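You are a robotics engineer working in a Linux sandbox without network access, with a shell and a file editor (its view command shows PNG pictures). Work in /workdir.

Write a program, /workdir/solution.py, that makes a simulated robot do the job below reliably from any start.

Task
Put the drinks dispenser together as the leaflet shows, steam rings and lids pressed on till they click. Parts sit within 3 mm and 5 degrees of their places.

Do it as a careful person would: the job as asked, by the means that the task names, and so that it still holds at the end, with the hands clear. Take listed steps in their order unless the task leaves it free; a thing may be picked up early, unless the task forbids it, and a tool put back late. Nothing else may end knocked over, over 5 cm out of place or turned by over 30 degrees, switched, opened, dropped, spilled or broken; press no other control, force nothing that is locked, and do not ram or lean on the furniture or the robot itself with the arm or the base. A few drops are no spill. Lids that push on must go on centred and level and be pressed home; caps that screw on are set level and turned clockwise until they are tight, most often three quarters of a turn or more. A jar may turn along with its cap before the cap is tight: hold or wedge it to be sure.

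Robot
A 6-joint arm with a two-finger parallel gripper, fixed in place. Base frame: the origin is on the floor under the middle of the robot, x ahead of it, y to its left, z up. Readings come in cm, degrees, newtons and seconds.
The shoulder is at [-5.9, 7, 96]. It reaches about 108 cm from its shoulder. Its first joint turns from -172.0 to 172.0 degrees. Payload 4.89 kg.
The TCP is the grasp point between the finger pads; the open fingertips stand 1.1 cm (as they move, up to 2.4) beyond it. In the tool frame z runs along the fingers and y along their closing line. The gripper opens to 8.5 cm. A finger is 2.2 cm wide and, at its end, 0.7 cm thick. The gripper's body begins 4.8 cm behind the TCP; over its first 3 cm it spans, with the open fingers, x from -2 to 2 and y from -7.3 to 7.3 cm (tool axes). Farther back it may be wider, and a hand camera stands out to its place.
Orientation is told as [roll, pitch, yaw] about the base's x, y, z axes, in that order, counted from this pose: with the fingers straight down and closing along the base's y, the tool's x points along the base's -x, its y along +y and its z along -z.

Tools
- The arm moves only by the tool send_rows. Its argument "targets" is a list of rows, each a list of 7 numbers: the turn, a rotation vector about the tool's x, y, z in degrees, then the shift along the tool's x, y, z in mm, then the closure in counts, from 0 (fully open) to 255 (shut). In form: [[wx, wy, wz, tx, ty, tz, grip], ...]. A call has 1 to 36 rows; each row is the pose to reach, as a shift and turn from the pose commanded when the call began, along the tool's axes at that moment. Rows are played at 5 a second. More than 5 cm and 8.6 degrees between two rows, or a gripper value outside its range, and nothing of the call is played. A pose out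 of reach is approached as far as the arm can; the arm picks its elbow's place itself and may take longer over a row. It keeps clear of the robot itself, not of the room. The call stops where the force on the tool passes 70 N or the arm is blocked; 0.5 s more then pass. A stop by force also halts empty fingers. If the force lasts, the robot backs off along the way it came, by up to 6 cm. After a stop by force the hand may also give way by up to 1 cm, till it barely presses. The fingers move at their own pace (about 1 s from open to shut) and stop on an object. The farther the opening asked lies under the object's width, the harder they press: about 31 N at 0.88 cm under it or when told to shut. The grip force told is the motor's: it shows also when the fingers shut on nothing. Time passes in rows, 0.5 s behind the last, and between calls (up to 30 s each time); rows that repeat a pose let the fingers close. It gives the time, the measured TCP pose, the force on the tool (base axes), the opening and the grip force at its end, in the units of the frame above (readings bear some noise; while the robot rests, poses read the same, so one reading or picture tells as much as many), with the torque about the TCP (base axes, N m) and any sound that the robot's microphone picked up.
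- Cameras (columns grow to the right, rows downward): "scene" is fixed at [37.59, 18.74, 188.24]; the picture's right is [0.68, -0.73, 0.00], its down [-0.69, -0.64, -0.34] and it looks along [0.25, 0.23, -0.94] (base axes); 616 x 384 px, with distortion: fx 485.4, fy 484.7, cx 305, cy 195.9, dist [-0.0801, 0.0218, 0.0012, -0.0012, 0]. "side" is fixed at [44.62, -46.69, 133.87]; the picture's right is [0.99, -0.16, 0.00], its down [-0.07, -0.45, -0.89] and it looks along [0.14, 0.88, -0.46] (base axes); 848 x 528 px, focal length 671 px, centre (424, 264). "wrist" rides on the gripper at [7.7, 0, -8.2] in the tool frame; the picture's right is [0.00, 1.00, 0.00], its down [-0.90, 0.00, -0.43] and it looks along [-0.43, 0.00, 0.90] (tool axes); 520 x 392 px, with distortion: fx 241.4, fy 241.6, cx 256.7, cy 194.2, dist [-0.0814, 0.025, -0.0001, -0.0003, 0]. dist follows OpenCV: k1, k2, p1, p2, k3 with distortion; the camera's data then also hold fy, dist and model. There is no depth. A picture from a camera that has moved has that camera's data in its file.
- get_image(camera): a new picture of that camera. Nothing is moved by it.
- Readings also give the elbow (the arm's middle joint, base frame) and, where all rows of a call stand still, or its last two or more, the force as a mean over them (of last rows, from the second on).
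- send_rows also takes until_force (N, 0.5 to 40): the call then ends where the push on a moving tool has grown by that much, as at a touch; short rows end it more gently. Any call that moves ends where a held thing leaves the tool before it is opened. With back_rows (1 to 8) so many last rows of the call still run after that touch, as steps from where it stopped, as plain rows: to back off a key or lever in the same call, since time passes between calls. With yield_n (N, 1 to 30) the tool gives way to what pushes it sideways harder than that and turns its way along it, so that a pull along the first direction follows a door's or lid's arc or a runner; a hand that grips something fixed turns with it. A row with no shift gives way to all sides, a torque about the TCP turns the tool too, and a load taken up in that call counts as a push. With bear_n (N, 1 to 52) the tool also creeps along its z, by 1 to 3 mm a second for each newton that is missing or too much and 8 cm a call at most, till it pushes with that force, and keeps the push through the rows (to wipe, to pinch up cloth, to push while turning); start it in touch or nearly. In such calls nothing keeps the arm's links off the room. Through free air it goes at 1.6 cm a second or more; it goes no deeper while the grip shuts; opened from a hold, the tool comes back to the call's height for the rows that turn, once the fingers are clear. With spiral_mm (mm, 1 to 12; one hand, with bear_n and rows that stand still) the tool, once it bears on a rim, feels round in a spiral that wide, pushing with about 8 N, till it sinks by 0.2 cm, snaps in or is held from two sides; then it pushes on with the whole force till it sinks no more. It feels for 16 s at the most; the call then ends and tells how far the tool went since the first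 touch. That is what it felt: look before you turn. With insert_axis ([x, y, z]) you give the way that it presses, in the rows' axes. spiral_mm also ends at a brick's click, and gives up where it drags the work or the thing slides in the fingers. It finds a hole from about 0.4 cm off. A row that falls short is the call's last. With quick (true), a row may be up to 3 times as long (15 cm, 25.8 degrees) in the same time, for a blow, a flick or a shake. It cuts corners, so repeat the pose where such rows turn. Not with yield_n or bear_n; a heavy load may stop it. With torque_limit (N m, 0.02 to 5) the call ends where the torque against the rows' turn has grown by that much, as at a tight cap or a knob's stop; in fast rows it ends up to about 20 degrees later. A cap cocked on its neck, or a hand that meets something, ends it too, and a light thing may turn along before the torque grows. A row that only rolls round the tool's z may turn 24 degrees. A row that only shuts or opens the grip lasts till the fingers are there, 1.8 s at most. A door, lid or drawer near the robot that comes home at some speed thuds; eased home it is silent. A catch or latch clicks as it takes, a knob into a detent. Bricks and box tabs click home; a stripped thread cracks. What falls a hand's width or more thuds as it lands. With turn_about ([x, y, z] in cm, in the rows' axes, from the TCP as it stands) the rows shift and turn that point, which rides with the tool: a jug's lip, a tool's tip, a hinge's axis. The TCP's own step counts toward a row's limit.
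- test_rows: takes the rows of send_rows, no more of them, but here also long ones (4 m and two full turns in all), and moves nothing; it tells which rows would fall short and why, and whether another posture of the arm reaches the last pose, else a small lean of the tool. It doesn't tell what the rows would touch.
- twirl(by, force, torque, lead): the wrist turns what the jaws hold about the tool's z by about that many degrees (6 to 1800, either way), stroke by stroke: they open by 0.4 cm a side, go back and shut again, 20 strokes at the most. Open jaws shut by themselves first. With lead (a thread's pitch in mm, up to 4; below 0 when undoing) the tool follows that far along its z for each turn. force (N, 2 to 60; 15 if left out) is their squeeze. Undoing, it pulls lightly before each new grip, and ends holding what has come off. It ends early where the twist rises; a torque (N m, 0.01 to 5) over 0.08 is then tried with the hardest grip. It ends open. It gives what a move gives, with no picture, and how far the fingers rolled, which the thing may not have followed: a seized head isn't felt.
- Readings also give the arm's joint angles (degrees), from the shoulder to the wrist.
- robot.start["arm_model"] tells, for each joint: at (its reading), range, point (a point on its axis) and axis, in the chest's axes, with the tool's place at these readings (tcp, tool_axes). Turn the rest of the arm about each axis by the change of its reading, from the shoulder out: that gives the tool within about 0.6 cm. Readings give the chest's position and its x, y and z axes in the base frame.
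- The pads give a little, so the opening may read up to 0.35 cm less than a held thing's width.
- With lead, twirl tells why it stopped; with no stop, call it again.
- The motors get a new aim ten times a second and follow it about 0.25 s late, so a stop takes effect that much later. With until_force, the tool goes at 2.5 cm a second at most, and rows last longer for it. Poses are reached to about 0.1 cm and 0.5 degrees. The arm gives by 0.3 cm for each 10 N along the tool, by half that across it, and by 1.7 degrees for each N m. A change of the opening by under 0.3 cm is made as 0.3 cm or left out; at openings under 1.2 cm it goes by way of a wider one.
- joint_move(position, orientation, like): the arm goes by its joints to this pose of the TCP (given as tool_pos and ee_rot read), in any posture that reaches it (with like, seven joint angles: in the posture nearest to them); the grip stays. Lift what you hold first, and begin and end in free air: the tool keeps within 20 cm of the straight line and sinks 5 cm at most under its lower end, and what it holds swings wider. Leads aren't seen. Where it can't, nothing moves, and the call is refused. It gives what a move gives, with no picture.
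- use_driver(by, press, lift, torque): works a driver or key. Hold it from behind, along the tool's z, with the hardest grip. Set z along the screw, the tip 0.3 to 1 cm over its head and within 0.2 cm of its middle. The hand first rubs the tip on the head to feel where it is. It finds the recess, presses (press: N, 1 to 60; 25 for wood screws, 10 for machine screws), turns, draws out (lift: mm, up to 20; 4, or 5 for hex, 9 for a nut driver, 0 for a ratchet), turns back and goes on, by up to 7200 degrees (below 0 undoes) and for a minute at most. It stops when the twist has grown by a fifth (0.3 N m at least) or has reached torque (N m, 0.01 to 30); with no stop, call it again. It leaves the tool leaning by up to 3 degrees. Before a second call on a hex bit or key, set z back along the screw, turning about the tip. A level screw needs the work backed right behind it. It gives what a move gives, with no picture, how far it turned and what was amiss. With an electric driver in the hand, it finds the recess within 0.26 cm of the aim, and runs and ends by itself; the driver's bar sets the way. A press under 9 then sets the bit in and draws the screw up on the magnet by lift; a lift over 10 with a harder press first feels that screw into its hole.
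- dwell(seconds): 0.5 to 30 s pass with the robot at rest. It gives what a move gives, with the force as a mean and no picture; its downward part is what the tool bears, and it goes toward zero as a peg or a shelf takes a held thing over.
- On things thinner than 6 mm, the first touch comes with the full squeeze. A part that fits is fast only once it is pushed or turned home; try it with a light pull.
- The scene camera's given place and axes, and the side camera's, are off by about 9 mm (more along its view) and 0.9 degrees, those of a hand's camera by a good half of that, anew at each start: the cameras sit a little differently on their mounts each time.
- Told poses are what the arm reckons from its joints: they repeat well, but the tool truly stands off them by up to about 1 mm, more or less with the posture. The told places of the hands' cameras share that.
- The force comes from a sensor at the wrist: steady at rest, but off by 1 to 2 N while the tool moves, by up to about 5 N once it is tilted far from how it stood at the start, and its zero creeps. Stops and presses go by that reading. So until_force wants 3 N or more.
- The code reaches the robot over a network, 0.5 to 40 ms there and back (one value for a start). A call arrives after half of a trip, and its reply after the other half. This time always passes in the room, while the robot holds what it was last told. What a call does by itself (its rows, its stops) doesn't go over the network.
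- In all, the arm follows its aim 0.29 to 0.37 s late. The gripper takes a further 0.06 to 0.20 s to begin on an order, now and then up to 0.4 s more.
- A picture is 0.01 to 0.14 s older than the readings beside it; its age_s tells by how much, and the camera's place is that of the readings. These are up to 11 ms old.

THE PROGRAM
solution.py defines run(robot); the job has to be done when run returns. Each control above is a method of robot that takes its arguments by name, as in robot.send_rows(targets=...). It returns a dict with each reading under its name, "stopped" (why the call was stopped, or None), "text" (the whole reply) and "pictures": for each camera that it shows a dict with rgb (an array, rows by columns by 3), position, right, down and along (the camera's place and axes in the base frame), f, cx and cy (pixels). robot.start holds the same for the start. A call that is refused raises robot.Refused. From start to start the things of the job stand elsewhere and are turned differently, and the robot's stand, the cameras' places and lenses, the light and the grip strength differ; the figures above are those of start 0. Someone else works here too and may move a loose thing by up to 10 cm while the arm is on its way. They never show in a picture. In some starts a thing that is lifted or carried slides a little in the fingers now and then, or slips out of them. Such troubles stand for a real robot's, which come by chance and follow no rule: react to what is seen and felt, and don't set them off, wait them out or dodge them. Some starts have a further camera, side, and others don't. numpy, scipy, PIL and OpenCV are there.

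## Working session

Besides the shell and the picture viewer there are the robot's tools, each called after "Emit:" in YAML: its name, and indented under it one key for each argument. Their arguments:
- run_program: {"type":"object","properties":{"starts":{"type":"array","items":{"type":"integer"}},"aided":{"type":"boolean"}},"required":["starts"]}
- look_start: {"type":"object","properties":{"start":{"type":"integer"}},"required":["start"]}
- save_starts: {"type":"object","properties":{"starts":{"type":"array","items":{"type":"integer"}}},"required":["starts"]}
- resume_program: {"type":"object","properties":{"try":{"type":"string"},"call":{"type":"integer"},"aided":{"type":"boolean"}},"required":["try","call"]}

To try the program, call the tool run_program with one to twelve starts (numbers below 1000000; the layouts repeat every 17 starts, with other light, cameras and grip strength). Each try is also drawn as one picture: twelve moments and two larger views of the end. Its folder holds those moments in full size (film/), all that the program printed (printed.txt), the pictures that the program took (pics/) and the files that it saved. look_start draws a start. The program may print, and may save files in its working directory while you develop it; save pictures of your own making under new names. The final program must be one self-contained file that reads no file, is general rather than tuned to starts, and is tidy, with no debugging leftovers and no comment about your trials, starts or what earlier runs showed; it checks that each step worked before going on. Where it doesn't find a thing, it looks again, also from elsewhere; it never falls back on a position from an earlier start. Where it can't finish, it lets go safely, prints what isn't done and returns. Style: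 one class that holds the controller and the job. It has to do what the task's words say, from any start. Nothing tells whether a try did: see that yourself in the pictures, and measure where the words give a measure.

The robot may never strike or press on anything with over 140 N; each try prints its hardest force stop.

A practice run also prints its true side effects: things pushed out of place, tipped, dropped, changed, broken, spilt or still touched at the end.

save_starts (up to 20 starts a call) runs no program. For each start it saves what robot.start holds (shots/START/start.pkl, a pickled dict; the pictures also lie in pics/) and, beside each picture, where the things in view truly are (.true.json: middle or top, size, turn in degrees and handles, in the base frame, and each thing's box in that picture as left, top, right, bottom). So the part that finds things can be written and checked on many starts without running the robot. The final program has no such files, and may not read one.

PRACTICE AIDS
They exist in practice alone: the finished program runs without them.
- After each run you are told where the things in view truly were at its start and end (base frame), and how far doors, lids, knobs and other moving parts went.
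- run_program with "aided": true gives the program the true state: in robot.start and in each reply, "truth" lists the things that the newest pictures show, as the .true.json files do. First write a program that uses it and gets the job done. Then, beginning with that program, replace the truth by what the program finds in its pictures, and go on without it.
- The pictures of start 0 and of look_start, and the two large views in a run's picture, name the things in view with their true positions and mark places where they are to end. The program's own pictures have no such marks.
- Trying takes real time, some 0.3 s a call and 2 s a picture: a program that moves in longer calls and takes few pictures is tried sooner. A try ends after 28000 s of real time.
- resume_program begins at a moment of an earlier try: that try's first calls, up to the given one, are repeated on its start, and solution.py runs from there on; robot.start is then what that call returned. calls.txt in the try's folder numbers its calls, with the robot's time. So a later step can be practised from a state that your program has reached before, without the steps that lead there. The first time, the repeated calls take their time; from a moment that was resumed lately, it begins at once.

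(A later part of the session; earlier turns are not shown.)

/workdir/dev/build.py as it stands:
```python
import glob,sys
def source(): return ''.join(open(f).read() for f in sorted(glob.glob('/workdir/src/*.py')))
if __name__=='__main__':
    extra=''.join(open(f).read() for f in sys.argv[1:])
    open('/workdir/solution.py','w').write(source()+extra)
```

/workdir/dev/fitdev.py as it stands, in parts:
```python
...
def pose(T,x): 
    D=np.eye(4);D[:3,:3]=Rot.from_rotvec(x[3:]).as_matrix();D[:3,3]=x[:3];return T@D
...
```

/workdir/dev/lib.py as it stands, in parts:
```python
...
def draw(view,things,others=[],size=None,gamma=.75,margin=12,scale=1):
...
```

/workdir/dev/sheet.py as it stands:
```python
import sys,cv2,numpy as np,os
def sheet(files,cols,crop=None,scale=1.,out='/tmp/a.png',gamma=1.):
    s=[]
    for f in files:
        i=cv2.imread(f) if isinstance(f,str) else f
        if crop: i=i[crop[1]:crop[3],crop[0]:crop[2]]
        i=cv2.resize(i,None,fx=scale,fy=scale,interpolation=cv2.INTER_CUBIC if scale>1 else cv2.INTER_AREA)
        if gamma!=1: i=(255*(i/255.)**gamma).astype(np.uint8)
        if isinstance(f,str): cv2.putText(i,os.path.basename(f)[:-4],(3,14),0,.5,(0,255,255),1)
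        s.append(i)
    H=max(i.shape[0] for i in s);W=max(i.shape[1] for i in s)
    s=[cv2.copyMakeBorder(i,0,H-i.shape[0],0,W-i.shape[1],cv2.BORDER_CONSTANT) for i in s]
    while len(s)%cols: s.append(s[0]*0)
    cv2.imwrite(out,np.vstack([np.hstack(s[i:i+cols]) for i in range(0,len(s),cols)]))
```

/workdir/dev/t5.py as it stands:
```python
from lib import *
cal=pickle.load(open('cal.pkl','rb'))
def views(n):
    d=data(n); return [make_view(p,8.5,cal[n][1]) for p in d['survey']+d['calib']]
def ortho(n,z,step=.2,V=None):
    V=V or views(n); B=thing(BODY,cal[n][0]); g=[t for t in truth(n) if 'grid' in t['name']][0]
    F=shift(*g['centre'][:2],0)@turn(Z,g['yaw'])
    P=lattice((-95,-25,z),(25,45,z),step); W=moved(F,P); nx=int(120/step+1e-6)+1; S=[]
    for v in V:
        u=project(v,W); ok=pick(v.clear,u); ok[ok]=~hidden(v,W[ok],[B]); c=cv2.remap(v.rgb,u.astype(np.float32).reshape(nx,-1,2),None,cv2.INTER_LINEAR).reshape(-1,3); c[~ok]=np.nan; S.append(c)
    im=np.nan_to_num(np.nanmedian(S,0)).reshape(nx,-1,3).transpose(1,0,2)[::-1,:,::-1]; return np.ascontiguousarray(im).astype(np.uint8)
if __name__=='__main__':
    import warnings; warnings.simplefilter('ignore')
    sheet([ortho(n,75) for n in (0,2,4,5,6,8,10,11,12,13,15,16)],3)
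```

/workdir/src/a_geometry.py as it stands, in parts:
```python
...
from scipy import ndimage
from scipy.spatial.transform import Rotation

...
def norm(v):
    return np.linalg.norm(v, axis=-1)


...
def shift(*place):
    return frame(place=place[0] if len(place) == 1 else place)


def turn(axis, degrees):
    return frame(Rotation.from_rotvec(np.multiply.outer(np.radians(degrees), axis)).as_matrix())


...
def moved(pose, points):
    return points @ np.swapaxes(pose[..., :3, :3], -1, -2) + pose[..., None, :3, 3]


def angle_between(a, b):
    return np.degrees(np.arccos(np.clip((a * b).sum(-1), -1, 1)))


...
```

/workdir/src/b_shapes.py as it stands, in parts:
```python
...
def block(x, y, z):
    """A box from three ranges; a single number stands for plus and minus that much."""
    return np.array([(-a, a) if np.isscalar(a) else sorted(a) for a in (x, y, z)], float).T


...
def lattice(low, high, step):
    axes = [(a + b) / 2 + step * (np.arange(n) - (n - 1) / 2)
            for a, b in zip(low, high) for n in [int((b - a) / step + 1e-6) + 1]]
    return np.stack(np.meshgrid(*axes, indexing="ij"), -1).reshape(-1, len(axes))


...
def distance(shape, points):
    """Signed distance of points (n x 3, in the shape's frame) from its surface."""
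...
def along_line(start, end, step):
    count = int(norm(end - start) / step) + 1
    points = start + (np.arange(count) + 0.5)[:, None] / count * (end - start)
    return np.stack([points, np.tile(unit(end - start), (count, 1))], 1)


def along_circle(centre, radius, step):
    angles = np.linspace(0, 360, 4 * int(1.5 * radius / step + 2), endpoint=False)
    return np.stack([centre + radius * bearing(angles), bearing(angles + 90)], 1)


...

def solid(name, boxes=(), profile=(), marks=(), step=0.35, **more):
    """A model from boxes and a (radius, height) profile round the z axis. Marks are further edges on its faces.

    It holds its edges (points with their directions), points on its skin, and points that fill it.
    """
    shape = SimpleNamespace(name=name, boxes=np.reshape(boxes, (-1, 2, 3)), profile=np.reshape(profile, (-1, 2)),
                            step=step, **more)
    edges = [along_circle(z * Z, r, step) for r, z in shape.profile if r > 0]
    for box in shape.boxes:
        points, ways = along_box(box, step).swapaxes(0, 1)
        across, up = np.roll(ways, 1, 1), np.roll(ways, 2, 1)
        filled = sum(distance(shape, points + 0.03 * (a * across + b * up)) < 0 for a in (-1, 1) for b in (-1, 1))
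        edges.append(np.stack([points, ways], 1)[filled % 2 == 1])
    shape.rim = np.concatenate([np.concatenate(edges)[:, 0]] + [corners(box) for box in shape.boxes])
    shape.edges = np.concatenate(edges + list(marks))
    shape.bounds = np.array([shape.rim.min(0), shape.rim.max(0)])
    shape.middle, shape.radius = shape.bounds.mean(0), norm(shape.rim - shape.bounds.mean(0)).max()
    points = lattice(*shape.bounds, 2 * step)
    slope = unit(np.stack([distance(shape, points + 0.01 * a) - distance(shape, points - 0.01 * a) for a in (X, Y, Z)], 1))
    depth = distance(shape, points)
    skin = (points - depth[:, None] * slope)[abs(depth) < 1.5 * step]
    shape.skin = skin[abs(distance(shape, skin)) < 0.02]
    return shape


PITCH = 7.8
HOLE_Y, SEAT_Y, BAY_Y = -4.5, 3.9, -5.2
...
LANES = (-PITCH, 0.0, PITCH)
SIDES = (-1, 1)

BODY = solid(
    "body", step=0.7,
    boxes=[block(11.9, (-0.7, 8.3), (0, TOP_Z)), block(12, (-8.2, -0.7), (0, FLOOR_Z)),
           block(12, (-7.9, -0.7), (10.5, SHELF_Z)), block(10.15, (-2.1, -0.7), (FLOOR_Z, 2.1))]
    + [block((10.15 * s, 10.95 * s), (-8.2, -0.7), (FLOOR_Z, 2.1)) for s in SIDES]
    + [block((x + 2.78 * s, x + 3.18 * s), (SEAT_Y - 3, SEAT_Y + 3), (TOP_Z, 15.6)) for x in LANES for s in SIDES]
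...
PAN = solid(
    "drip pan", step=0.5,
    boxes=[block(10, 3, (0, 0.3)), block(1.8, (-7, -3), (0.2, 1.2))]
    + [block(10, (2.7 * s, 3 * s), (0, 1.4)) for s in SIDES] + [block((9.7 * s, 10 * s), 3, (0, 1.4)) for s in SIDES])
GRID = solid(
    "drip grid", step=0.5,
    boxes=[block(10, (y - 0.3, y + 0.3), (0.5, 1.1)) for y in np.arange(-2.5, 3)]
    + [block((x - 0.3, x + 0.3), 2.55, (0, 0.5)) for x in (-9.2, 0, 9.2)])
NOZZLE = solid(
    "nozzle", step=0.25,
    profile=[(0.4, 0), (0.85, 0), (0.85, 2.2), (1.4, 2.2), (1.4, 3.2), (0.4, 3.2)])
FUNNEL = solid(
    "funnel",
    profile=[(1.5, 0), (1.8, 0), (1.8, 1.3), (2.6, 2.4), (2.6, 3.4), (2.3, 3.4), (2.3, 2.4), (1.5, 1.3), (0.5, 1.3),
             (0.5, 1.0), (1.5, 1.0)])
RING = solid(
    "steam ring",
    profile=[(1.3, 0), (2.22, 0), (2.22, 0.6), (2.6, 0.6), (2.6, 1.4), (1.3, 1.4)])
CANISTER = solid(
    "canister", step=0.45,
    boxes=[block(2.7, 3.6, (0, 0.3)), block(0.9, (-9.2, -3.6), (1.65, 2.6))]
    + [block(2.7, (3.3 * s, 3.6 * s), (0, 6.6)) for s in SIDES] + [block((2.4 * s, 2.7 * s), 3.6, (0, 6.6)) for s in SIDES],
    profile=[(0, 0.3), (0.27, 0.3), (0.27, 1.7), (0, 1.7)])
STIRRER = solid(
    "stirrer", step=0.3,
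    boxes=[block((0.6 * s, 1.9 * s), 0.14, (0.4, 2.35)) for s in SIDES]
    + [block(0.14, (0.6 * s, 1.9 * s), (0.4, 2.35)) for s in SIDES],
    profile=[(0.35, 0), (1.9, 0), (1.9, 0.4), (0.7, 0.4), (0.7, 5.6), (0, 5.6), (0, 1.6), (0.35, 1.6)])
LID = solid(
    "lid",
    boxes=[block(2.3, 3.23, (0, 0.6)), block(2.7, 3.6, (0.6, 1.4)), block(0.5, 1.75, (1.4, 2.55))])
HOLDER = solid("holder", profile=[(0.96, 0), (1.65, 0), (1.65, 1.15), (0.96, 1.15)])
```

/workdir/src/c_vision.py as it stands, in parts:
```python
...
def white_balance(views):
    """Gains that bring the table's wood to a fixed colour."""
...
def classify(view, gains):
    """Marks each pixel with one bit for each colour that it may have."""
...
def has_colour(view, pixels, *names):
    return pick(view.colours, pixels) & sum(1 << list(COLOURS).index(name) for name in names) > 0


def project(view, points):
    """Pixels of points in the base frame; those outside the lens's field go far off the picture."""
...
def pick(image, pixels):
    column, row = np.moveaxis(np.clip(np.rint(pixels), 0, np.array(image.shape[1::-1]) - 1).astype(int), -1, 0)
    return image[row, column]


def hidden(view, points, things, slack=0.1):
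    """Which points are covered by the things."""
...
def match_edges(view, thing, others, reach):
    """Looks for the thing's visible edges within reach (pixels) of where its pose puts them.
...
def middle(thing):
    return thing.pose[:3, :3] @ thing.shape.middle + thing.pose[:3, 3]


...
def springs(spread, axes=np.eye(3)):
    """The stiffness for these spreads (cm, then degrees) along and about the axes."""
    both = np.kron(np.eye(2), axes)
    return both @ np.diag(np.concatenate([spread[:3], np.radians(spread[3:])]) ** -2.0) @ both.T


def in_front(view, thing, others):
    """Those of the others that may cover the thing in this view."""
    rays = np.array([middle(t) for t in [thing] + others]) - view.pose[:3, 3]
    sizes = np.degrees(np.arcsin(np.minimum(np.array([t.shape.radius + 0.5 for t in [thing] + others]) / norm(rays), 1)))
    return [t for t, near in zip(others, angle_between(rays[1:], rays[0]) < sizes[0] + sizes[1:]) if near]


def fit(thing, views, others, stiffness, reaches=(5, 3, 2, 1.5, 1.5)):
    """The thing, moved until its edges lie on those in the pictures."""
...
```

View /tmp/a.png

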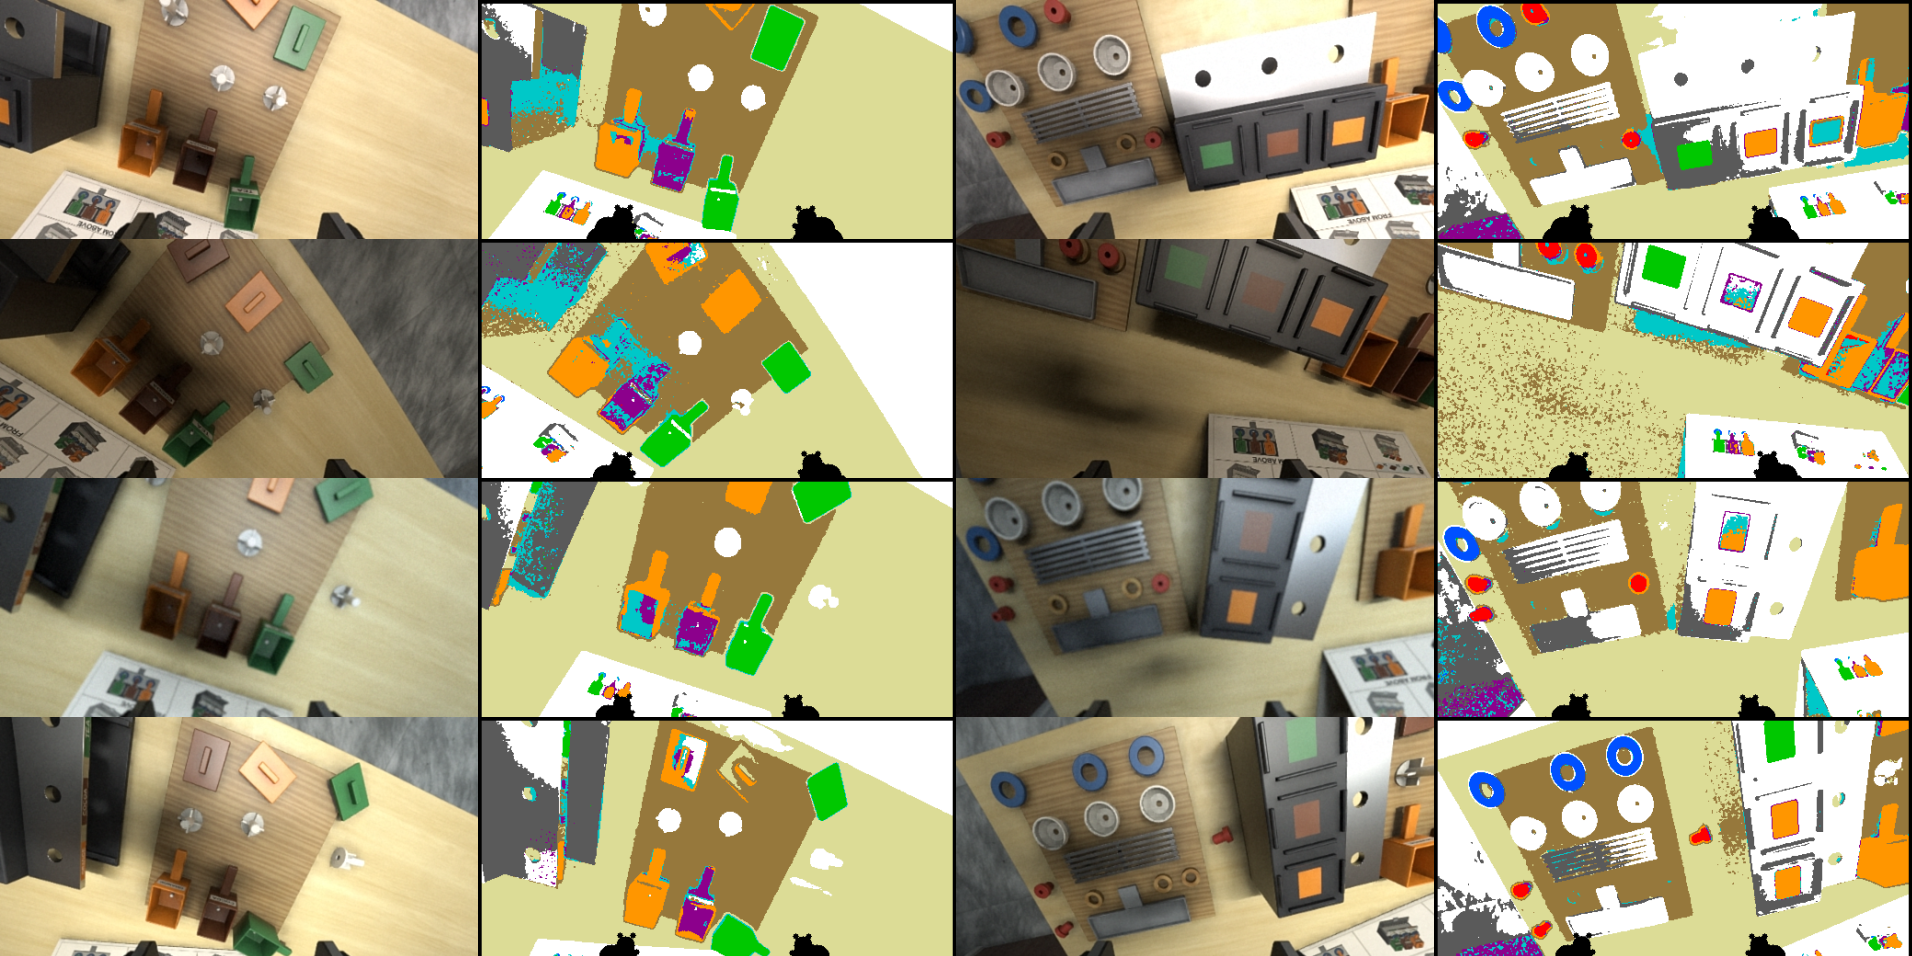

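```bash
cd /workdir; python - <<'E'
s=open('src/a_geometry.py').read()
s=s.replace("from scipy.spatial.transform","from scipy.spatial import ConvexHull\nfrom scipy.spatial.transform")
open('src/a_geometry.py','w').write(s)
s=open('src/b_shapes.py').read()
s=s.replace('''def solid(name, boxes=(), profile=(), marks=(), step=0.35, **more):
    """A model from boxes and a (radius, height) profile round the z axis. Marks are further edges on its faces.

    It holds its edges (points with their directions), points on its skin, and points that fill it.
    """
    shape = SimpleNamespace(name=name, boxes=np.reshape(boxes, (-1, 2, 3)), profile=np.reshape(profile, (-1, 2)),
                            step=step, **more)''','''def some(points, count):
    return points[np.random.default_rng(0).permutation(len(points))[:count]]


def solid(name, boxes=(), profile=(), marks=(), step=0.35, tips=(), **more):
    """A model from boxes and a (radius, height) profile round the z axis.

    Marks are further edges on its faces. Tips are the turns from upright (axis, degrees) in which it may rest.
    It holds its edges (points with their directions), points on its skin and points in the air just round it.
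    """
    shape = SimpleNamespace(name=name, boxes=np.reshape(boxes, (-1, 2, 3)), profile=np.reshape(profile, (-1, 2)),
                            step=step, tips=[np.eye(4)] + [turn(*tip) for tip in tips], **more)''')
s=s.replace('''    shape.skin = skin[abs(distance(shape, skin)) < 0.02]
''','''    shape.skin = skin[abs(distance(shape, skin)) < 0.02]
    faces, points = ConvexHull(shape.rim).equations, lattice(shape.bounds[0] - 4 * step, shape.bounds[1] + 4 * step, 1.5 * step)
    points = some(points, 3000)
    shape.halo = points[abs((points @ faces[:, :3].T + faces[:, 3]).max(1) - 2.2 * step) < step]
''')
s=s.replace('''SIDES = (-1, 1)
''','''SIDES = (-1, 1)
ROUND_TIPS = [(X, a) for a in (25, 50, 75, 105, 130, 155, 180)]
''')
s=s.replace('"drip pan", step=0.5,','"drip pan", step=0.5, tips=[(X, 180)],').replace('"drip grid", step=0.5,','"drip grid", step=0.5, tips=[(X, 180)],')
s=s.replace('"nozzle", step=0.25,','"nozzle", step=0.25, tips=ROUND_TIPS,').replace('    "funnel",\n','    "funnel", tips=ROUND_TIPS,\n').replace('    "steam ring",\n','    "steam ring", tips=ROUND_TIPS,\n')
s=s.replace('"canister", step=0.45,','"canister", step=0.45, tips=[(Y, 90), (Y, -90), (X, -90), (X, 180), (X, 130), (X, 15)],').replace('"stirrer", step=0.3,','"stirrer", step=0.3, tips=ROUND_TIPS,')
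s=s.replace('    "lid",\n','    "lid", tips=[(X, 20), (Y, 20), (X, 180), (Y, 155), (X, 90), (Y, 90)],\n')
s=s.replace('''HOLDER = solid("holder", profile=[(0.96, 0), (1.65, 0), (1.65, 1.15), (0.96, 1.15)])
''','''HOLDER = solid("holder", profile=[(0.96, 0), (1.65, 0), (1.65, 1.15), (0.96, 1.15)])
BOARD = solid("board", step=1.0, boxes=[block(14, 16.5, (0, 1))])
LEAFLET = solid("leaflet", step=1.5, boxes=[block(20.5, (0, 31.8), (0, 0.2))])
LEAFLET.tips = [turn(X, 64)]
''')
open('src/b_shapes.py','w').write(s)
s=open('src/c_vision.py').read()
s+='''

def match(thing, views, others):
    """How well the pictures bear the thing out, from 0 to 1: by its edges and its colour."""
    good = edges = coloured = spots = 0
    skin = moved(thing.pose, thing.shape.skin)
    for view in views:
        cover = in_front(view, thing, others)
        _, _, offsets, weights = match_edges(view, thing, cover, 1.5)
        good, edges = good + (weights * np.exp(-(offsets / 0.9) ** 2)).sum(), edges + len(weights)
        yes, seen = sightings(view, skin, thing.colour, [thing] + cover)
        coloured, spots = coloured + yes.sum(), spots + seen.sum()
    return good / (edges + 10) * min(1, 0.3 + coloured / (spots + 3))


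# ---------------------------------------------------------------- finding things

def sightings(view, points, colour, things):
    pixels = project(view, points)
    seen = pick(view.clear, pixels)
    seen[seen] = ~hidden(view, points[seen], things)
    return seen & has_colour(view, pixels, *colour.split()), seen


def votes(views, points, colour, things):
    """For each point, the share of the views with a sight of it that show the colour there."""
    yes, seen = sum(np.array(sightings(view, points, colour, things)) for view in views).astype(float) if False else np.sum(
        [sightings(view, points, colour, things) for view in views], 0)
    return yes / (seen + 0.5)


def cells(low, high, step):
    """A lattice with three index axes."""
    return lattice(low, high, step).reshape([int((b - a) / step + 1e-6) + 1 for a, b in zip(low, high)] + [3])


def best_views(views, place, things, count):
    """The nearest views with a free sight of the place."""
    around = place + lattice((-1.5, -1.5, 0), (1.5, 1.5, 0), 1.5)
    worth = [sightings(view, around, "grey", things)[1].mean() / norm(view.pose[:3, 3] - place) for view in views]
    return [views[i] for i in np.argsort(worth)[::-1][:count] if worth[i] > 0]


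def blobs(shape, colour, views, things, region, level):
    """Places inside the region (a convex polygon) where such a thing may rest on this level, the likeliest first."""
    step = 1.5 * shape.step
    height = level + 0.5 + moved(shape.tips[0], shape.middle[None])[0, 2]
    grid = cells((*region.min(0), height), (*region.max(0), height), step)[:, :, 0]
    sides = ConvexHull(region).equations
    inside = (grid[..., :2] @ sides[:, :2].T + sides[:, 2]).max(-1) < 0
    share = np.zeros(inside.shape)
    share[inside] = votes(views, grid[inside], colour, things)
    size = np.sort(np.ptp(shape.bounds, axis=0)[:2])[0] / step
    share = ndimage.gaussian_filter(share, 0.25 * size)
    peaks = (share == ndimage.maximum_filter(share, int(0.7 * size))) & (share > 0.2)
    return grid[peaks][np.argsort(-share[peaks])]


def stances(shape, colour, views, things, place, level):
    """For each way the shape may rest, the pose near the place that fits the colour best, with its merit."""
    step, play = 1.2 * shape.step, 0.45 * shape.radius + 0.5
    span = shape.radius + play + 5 * shape.step
    poses = turn(Z, np.arange(0, 360, 15))[None] @ np.array(shape.tips)[:, None] @ shift(-shape.middle)
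    heights = level + 0.5 - moved(poses, shape.rim)[..., 2].min(-1)
    grid = cells((*(place[:2] - span), level - step), (*(place[:2] + span), 2 * heights.max() - level + 4 * step), step)
    share = votes(views, grid.reshape(-1, 3), colour, things).reshape(grid.shape[:3])
    moves = np.rint(lattice((-play, -play, 0), (play, play, 0), step) / step + 0.01).astype(int)
    moves = np.concatenate([moves + (0, 0, k) for k in SIDES])
    found = []
    for turned, height in zip(poses, heights):
        turned = shift(*place[:2], height[0]) @ turned
        means = []
        for points in (some(shape.skin, 90), some(shape.halo, 120)):
            index = np.rint((moved(turned, points) - grid[0, 0, 0]) / step).astype(int)
            strides = np.array(share.strides) // share.itemsize
            flat = np.clip(index, 1, np.array(share.shape) - 2) @ strides
            means.append(share.take(flat[:, None] + (moves @ strides)[:, None], mode="clip").mean(-1))
        merit = means[0] - 0.7 * means[1]
        yaw, move = np.unravel_index(merit.argmax(), merit.shape)
        found.append((merit.max(), shift(step * moves[move] * (1, 1, 0.5)) @ turned[yaw]))
    return found


def recognise(shape, colour, views, things, place, level):
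    """The thing that best explains the pictures near the place, with its match."""
    views = best_views(views, place, things, 6)
    if not views:
        return None
    near = [t for t in things if any(in_front(view, SimpleNamespace(shape=shape, pose=shift(place - shape.middle)), [t]) for view in views)]
    found = stances(shape, colour, views, near, place, level)
    order = [0] + [i for i in np.argsort([-merit for merit, _ in found]) if i]
    best = None
    for rank, i in enumerate(order):
        if found[i][0] < 0.1 or (best and best.match > 0.75 - 0.04 * rank):
            continue
        for spin in (0, 30, 60) if shape is STIRRER else (0,):
            thing = SimpleNamespace(shape=shape, colour=colour, pose=found[i][1] @ turn(Z, spin), views=views)
            thing = fit(thing, views[:4], near, springs((2, 2, 1, 15, 15, 30)), [r * min(2, max(1, shape.step / 0.5)) for r in (6, 5, 4, 3)] + [2, 2, 1.5])
            thing.match = match(thing, views[:4], near)
            best = thing if not best or thing.match > best.match else best
    return best
'''
s=s.replace('''sum(np.array(sightings(view, points, colour, things)) for view in views).astype(float) if False else np.sum(
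        [sightings''','np.sum([sightings')
open('src/c_vision.py','w').write(s)
E
cd dev; cat > t8.py <<'E'
from t6 import *
def prep(n):
    V=views(n); g=white_balance(V[:12])
    for v in V: classify(v,g)
    return V
def region_of(V,B):
    z=B.pose[2,3]; grid=cells(B.pose[:3,3]-(80,80,0),B.pose[:3,3]+(80,80,0),1)[:,:,0]
    m=votes(V,grid.reshape(-1,3),'table board',[B]).reshape(grid.shape[:2])>.6
    lab,_=ndimage.label(ndimage.binary_opening(m,iterations=2)); P=grid[lab==np.argmax(np.bincount(lab[lab>0]))][:,:2]
    return P[ConvexHull(P).vertices]
if __name__=='__main__':
  for n in map(int,sys.argv[1:]):
    V=prep(n); B=thing(BODY,cal[n][0]); z=B.pose[2,3]; t0=time.time(); R=region_of(V,B); known=[B]; print(n,round(time.time()-t0,1))
    for shape,col,cnt in [(LEAFLET,'paper',1),(CANISTER,'green',1),(CANISTER,'orange',1),(CANISTER,'brown',1),(LID,'green',1),(LID,'orange',1),(LID,'brown',1),(PAN,'grey',1),(GRID,'grey',1),(RING,'blue',3),(NOZZLE,'red',3),(FUNNEL,'white',3),(STIRRER,'white',3),(BOARD,'board',2)]:
        t0=time.time(); C=blobs(shape,col,V,known,R,z); res=[recognise(shape,col,V,known,c,z) for c in C[:cnt+3]]; res=[r for r in res if r]
        print(f'{shape.name:10} {col:6} {len(C)} {time.time()-t0:.1f}s',*[f'{r.match:.2f}(z{r.pose[2,3]-z:.1f} t{angle_between(r.pose[:3,2],Z):.0f})' for r in res])
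        known+=sorted(res,key=lambda r:-r.match)[:cnt]
    sheet([draw(V[i],known[1:],[B],scale=1.8)[:480] for i in (4,7,2,9)],2)
E
python t8.py 0
```

```text
0 0.0
leaflet    paper  1 0.1s 0.05(z-0.6 t66)
canister   green  1 0.6s 0.22(z3.2 t91)
canister   orange 3 1.8s 0.23(z4.3 t90) 0.21(z1.8 t84) 0.18(z9.8 t128)
canister   brown  2 1.0s 0.13(z3.3 t89) 0.06(z2.8 t95)
lid        green  0 0.1s
lid        orange 3 1.0s 0.55(z0.9 t20) 0.72(z1.0 t1) 0.32(z4.1 t91)
lid        brown  2 1.0s 0.29(z2.0 t171) 0.13(z1.7 t156)
drip pan   grey   5 0.9s 0.40(z0.5 t12) 0.22(z1.4 t25) 0.36(z2.4 t178) 0.13(z1.9 t169)
drip grid  grey   10 1.0s 0.68(z1.0 t2) 0.53(z0.9 t5) 0.12(z1.5 t10) 0.33(z1.8 t170)
steam ring blue   5 0.8s 0.67(z1.0 t3) 0.66(z1.0 t3) 0.72(z0.9 t1) 0.49(z1.4 t155) 0.48(z1.7 t154)
nozzle     red    2 0.8s 0.60(z-0.0 t1) 0.56(z1.0 t6)
funnel     white  11 1.7s 0.80(z1.0 t0) 0.32(z3.0 t100) 0.47(z1.9 t45) 0.51(z4.9 t147) 0.82(z1.0 t0) 0.33(z0.9 t53)
stirrer    white  21 5.4s 0.37(z5.1 t179) 0.44(z5.6 t162) 0.73(z1.8 t86) 0.58(z5.0 t133) 0.59(z3.0 t109) 0.72(z1.0 t1)
board      board  2 0.3s 0.70(z0.1 t1) 0.59(z-0.1 t0)/tmp/_sol.py:607: RuntimeWarning: Mean of empty slice.
  means.append(share.take(flat[:, None] + (moves @ strides)[:, None], mode="clip").mean(-1))
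numpy/_core/_methods.py:136: RuntimeWarning: invalid value encountered in divide
  ret = um.true_divide(
```

View /tmp/a.png

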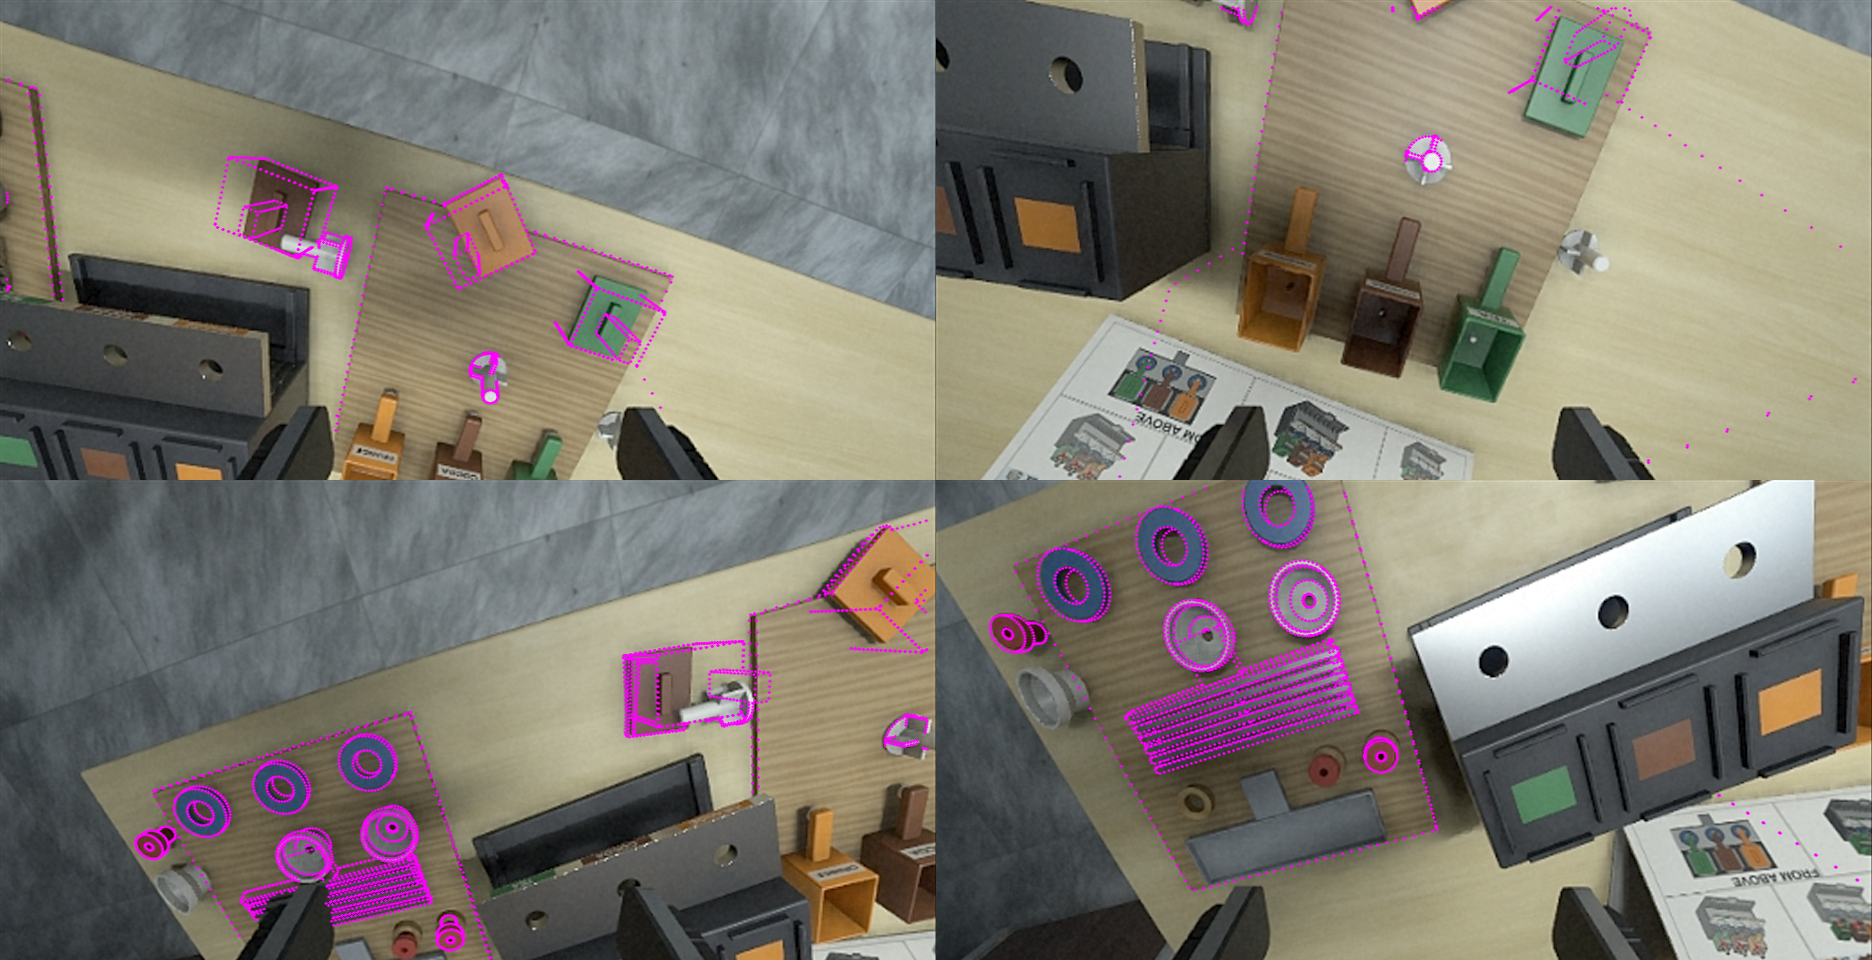

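```bash
cd /workdir; python - <<'E'
s=open('src/b_shapes.py').read()
a=s.index("    points = lattice(*shape.bounds, 2 * step)"); b=s.index("    faces, points = ConvexHull")
s=s[:a]+'''    skin = [along_circle(z * Z, r, 2 * step)[:, 0] for ends in zip(shape.profile, np.roll(shape.profile, -1, 0))
            for r, z in along_line(*ends, 2 * step)[:, 0] if r > 0]
    for (low, high), axis in product(shape.boxes, np.eye(3, dtype=bool)):
        inner = lattice(low, np.maximum(low, high - step), 2 * step) + np.minimum(step, high - low) / 2
        skin += [np.unique(np.where(axis, side, inner), axis=0) for side in (low, high)]
    skin = np.concatenate(skin)
    shape.skin = skin[distance(shape, skin) > -0.01]
'''+s[b:]
open('src/b_shapes.py','w').write(s)
E
cd dev; python -c "
from lib import *
for s in (BODY,PAN,GRID,NOZZLE,FUNNEL,RING,CANISTER,STIRRER,LID,LEAFLET,BOARD): print(s.name,len(s.edges),len(s.rim),len(s.skin),len(s.halo))
"; python t8.py 0
```

```text
body 1583 1379 1436 619
drip pan 548 596 556 813
drip grid 1260 1332 558 917
nozzle 168 168 316 550
funnel 392 392 396 607
steam ring 248 248 244 496
canister 472 520 700 650
stirrer 292 324 360 591
lid 372 396 388 707
leaflet 204 212 358 944
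board 260 268 538 902
0 0.1
leaflet    paper  1 0.1s 0.29(z-0.3 t67)
canister   green  2 1.1s 0.32(z8.9 t131) 0.30(z1.4 t6)
canister   orange 5 2.2s 0.57(z0.9 t1) 0.30(z3.6 t91) 0.20(z2.4 t100) 0.21(z4.2 t92)
canister   brown  4 2.1s 0.40(z7.7 t178) 0.51(z4.7 t93) 0.14(z1.7 t91) 0.07(z3.5 t87)
lid        green  2 0.6s 0.77(z1.1 t1) 0.32(z2.9 t90)
lid        orange 5 1.4s 0.67(z1.0 t2) 0.62(z0.0 t3) 0.33(z4.4 t89) 0.27(z4.6 t99)
lid        brown  3 1.2s 0.59(z0.1 t2) 0.40(z4.0 t86) 0.11(z2.8 t95)
drip pan   grey   7 1.0s 0.28(z2.3 t177) 0.25(z2.6 t155) 0.25(z1.3 t2) 0.12(z0.9 t170)
drip grid  grey   9 1.1s 0.31(z1.2 t3) 0.21(z1.4 t174) 0.20(z0.6 t2) 0.14(z0.6 t3)
steam ring blue   4 0.9s 0.75(z1.0 t3) 0.69(z1.0 t4) 0.78(z0.9 t1) 0.34(z1.9 t105)
nozzle     red    2 0.8s 0.66(z-0.0 t1) 0.61(z1.0 t6)
funnel     white  12 2.7s 0.81(z1.0 t0) 0.79(z1.0 t0) 0.42(z3.3 t104) 0.32(z3.7 t102) 0.41(z4.8 t129) 0.43(z4.2 t147)
stirrer    white  25 7.3s 0.44(z1.2 t11) 0.37(z5.8 t178) 0.40(z5.6 t151) 0.70(z1.8 t87) 0.27(z0.3 t17) 0.75(z1.0 t1)
board      board  2 0.4s 0.86(z-0.0 t0) 0.59(z0.0 t2)
```

View /tmp/a.png

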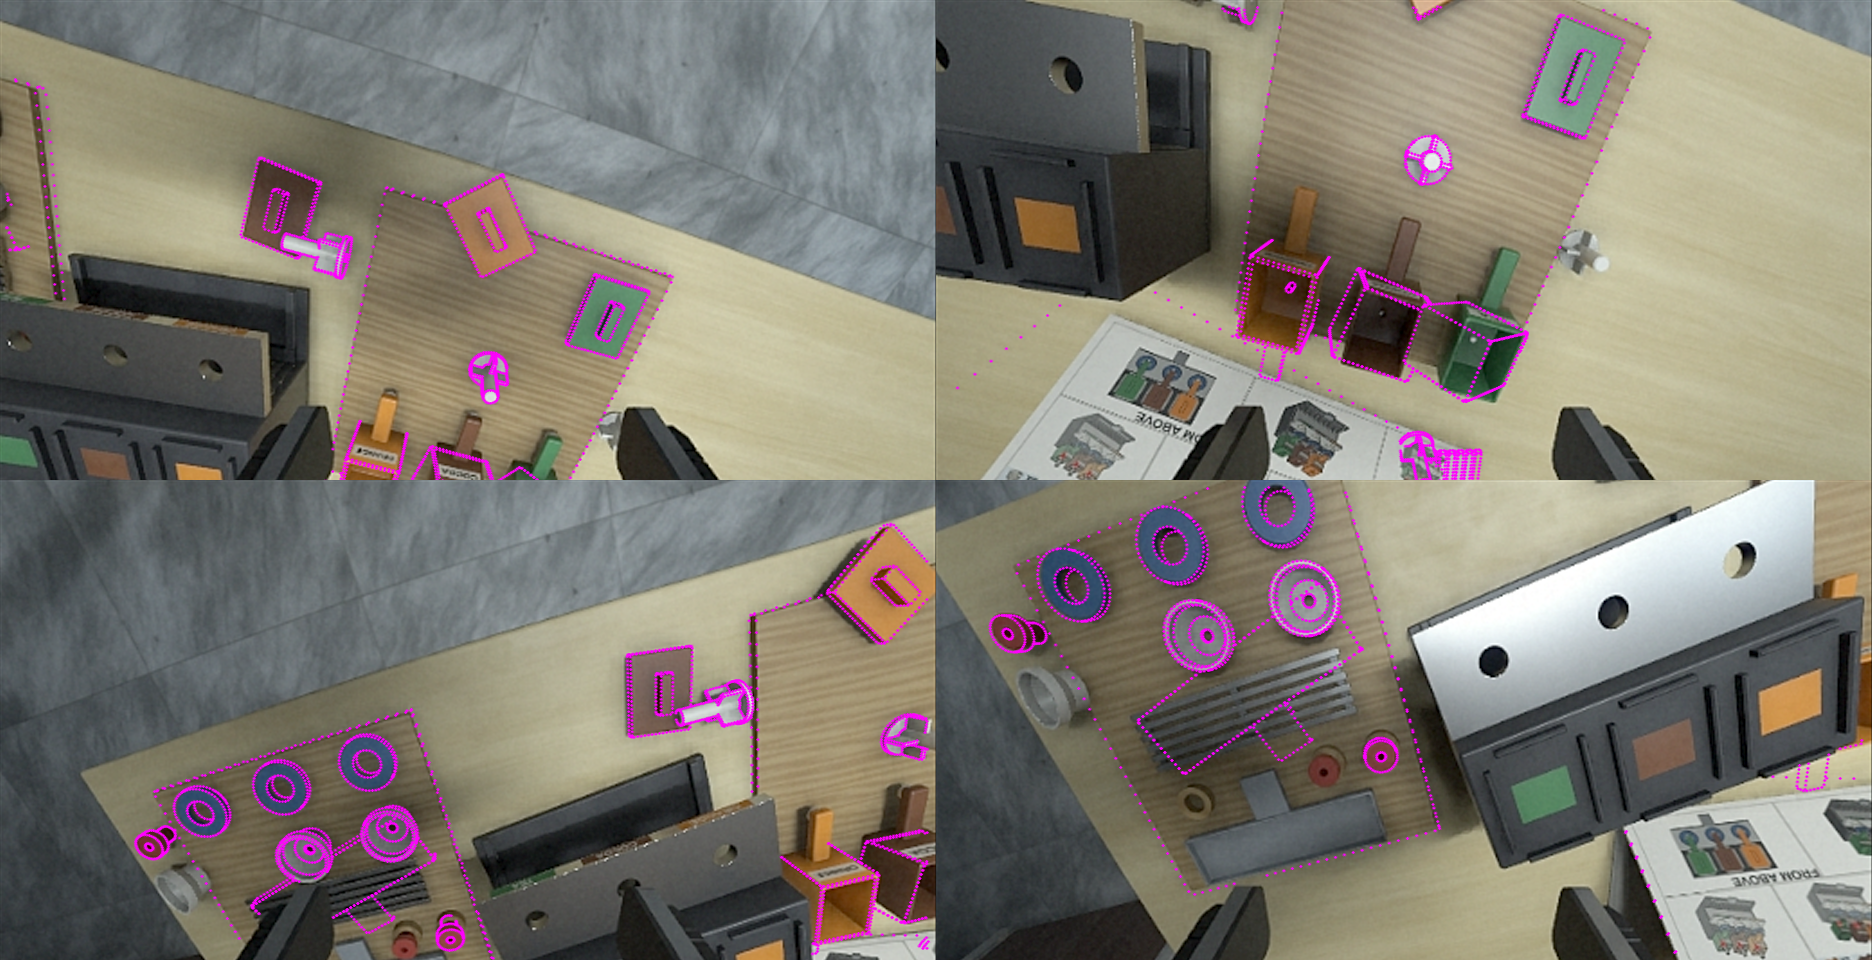

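```bash
cd /workdir/dev; cat > t9.py <<'E'
from t8 import *
n=0;V=prep(n); B=thing(BODY,cal[n][0]); R=region_of(V,B); ims=[]
for col,z in (('table board',74),('paper',76),('paper',88),('paper',98),('green',78),('orange',78),('grey',75.7),('white',76.5)):
    grid=cells((10,-10,z),(120,120,z),.3)[:,:,0]; m=votes(V,grid.reshape(-1,3),col,[B]).reshape(grid.shape[:2])
    im=cv2.cvtColor((m*255).astype(np.uint8),cv2.COLOR_GRAY2BGR); cv2.polylines(im,[((R-(10,-10))/.3)[:,::-1].astype(np.int32)],True,(0,0,255)); ims.append(im)
sheet(ims,4)
E
python t9.py
```

```text
(no output)
```

View /tmp/a.png

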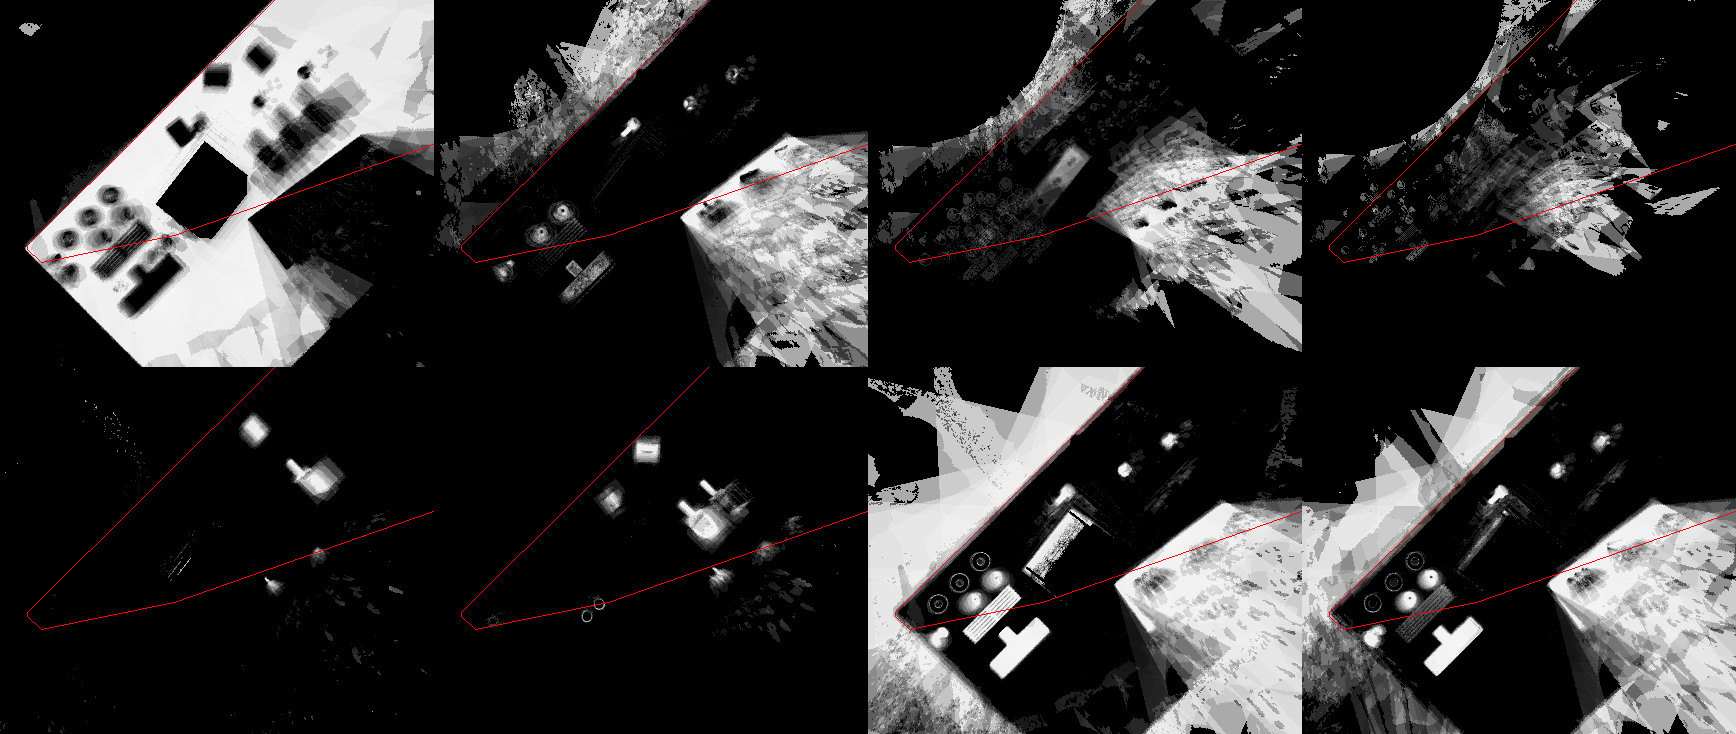

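```bash
cd /workdir/dev; cat > t10.py <<'E'
from t8 import *
from scipy.optimize import minimize
def leaf(w,l): return solid('leaflet',step=1.,boxes=[block(w,(0,l),(0,.1))])
n=0;V=prep(n); B=thing(BODY,cal[n][0])
a,b=np.array([48.9,97.1,74]),np.array([75.3,64.8,74]); T=shift((a+b)/2)@turn(Z,np.degrees(np.arctan2(*(b-a)[1::-1])))@turn(X,64)
best=[]
for w in (19.5,20,20.5,21):
  for l in (30,31,32,33):
    t=thing(leaf(w,l),T,'paper'); t=fit(t,V,[B],springs((2,2,1,5,5,5)),(14,10,7,5,3,2,1.5)); best.append((match(t,V,[B]),w,l,t))
best.sort(key=lambda x:-x[0])
for m,w,l,t in best[:5]: print(round(m,2),w,l,pp(t.pose))
t=best[0][3]; Vs=sorted(V,key=lambda v:-len(match_edges(v,t,[B],1.5)[0]))[:6]
sheet([draw(v,[t],[B],scale=1.2) for v in Vs],3)
E
python t10.py
```

```text
0.89 21 30 [ 63.03  80.95  74.49  60.03   0.06 -53.28]
0.88 21 33 [ 63.03  80.95  74.5   60.03   0.05 -53.27]
0.88 21 32 [ 63.03  80.95  74.5   60.02   0.05 -53.27]
0.87 21 31 [ 63.03  80.95  74.5   60.02   0.05 -53.28]
0.83 20.5 33 [ 63.27  80.56  74.54  60.86   0.57 -52.91]
```

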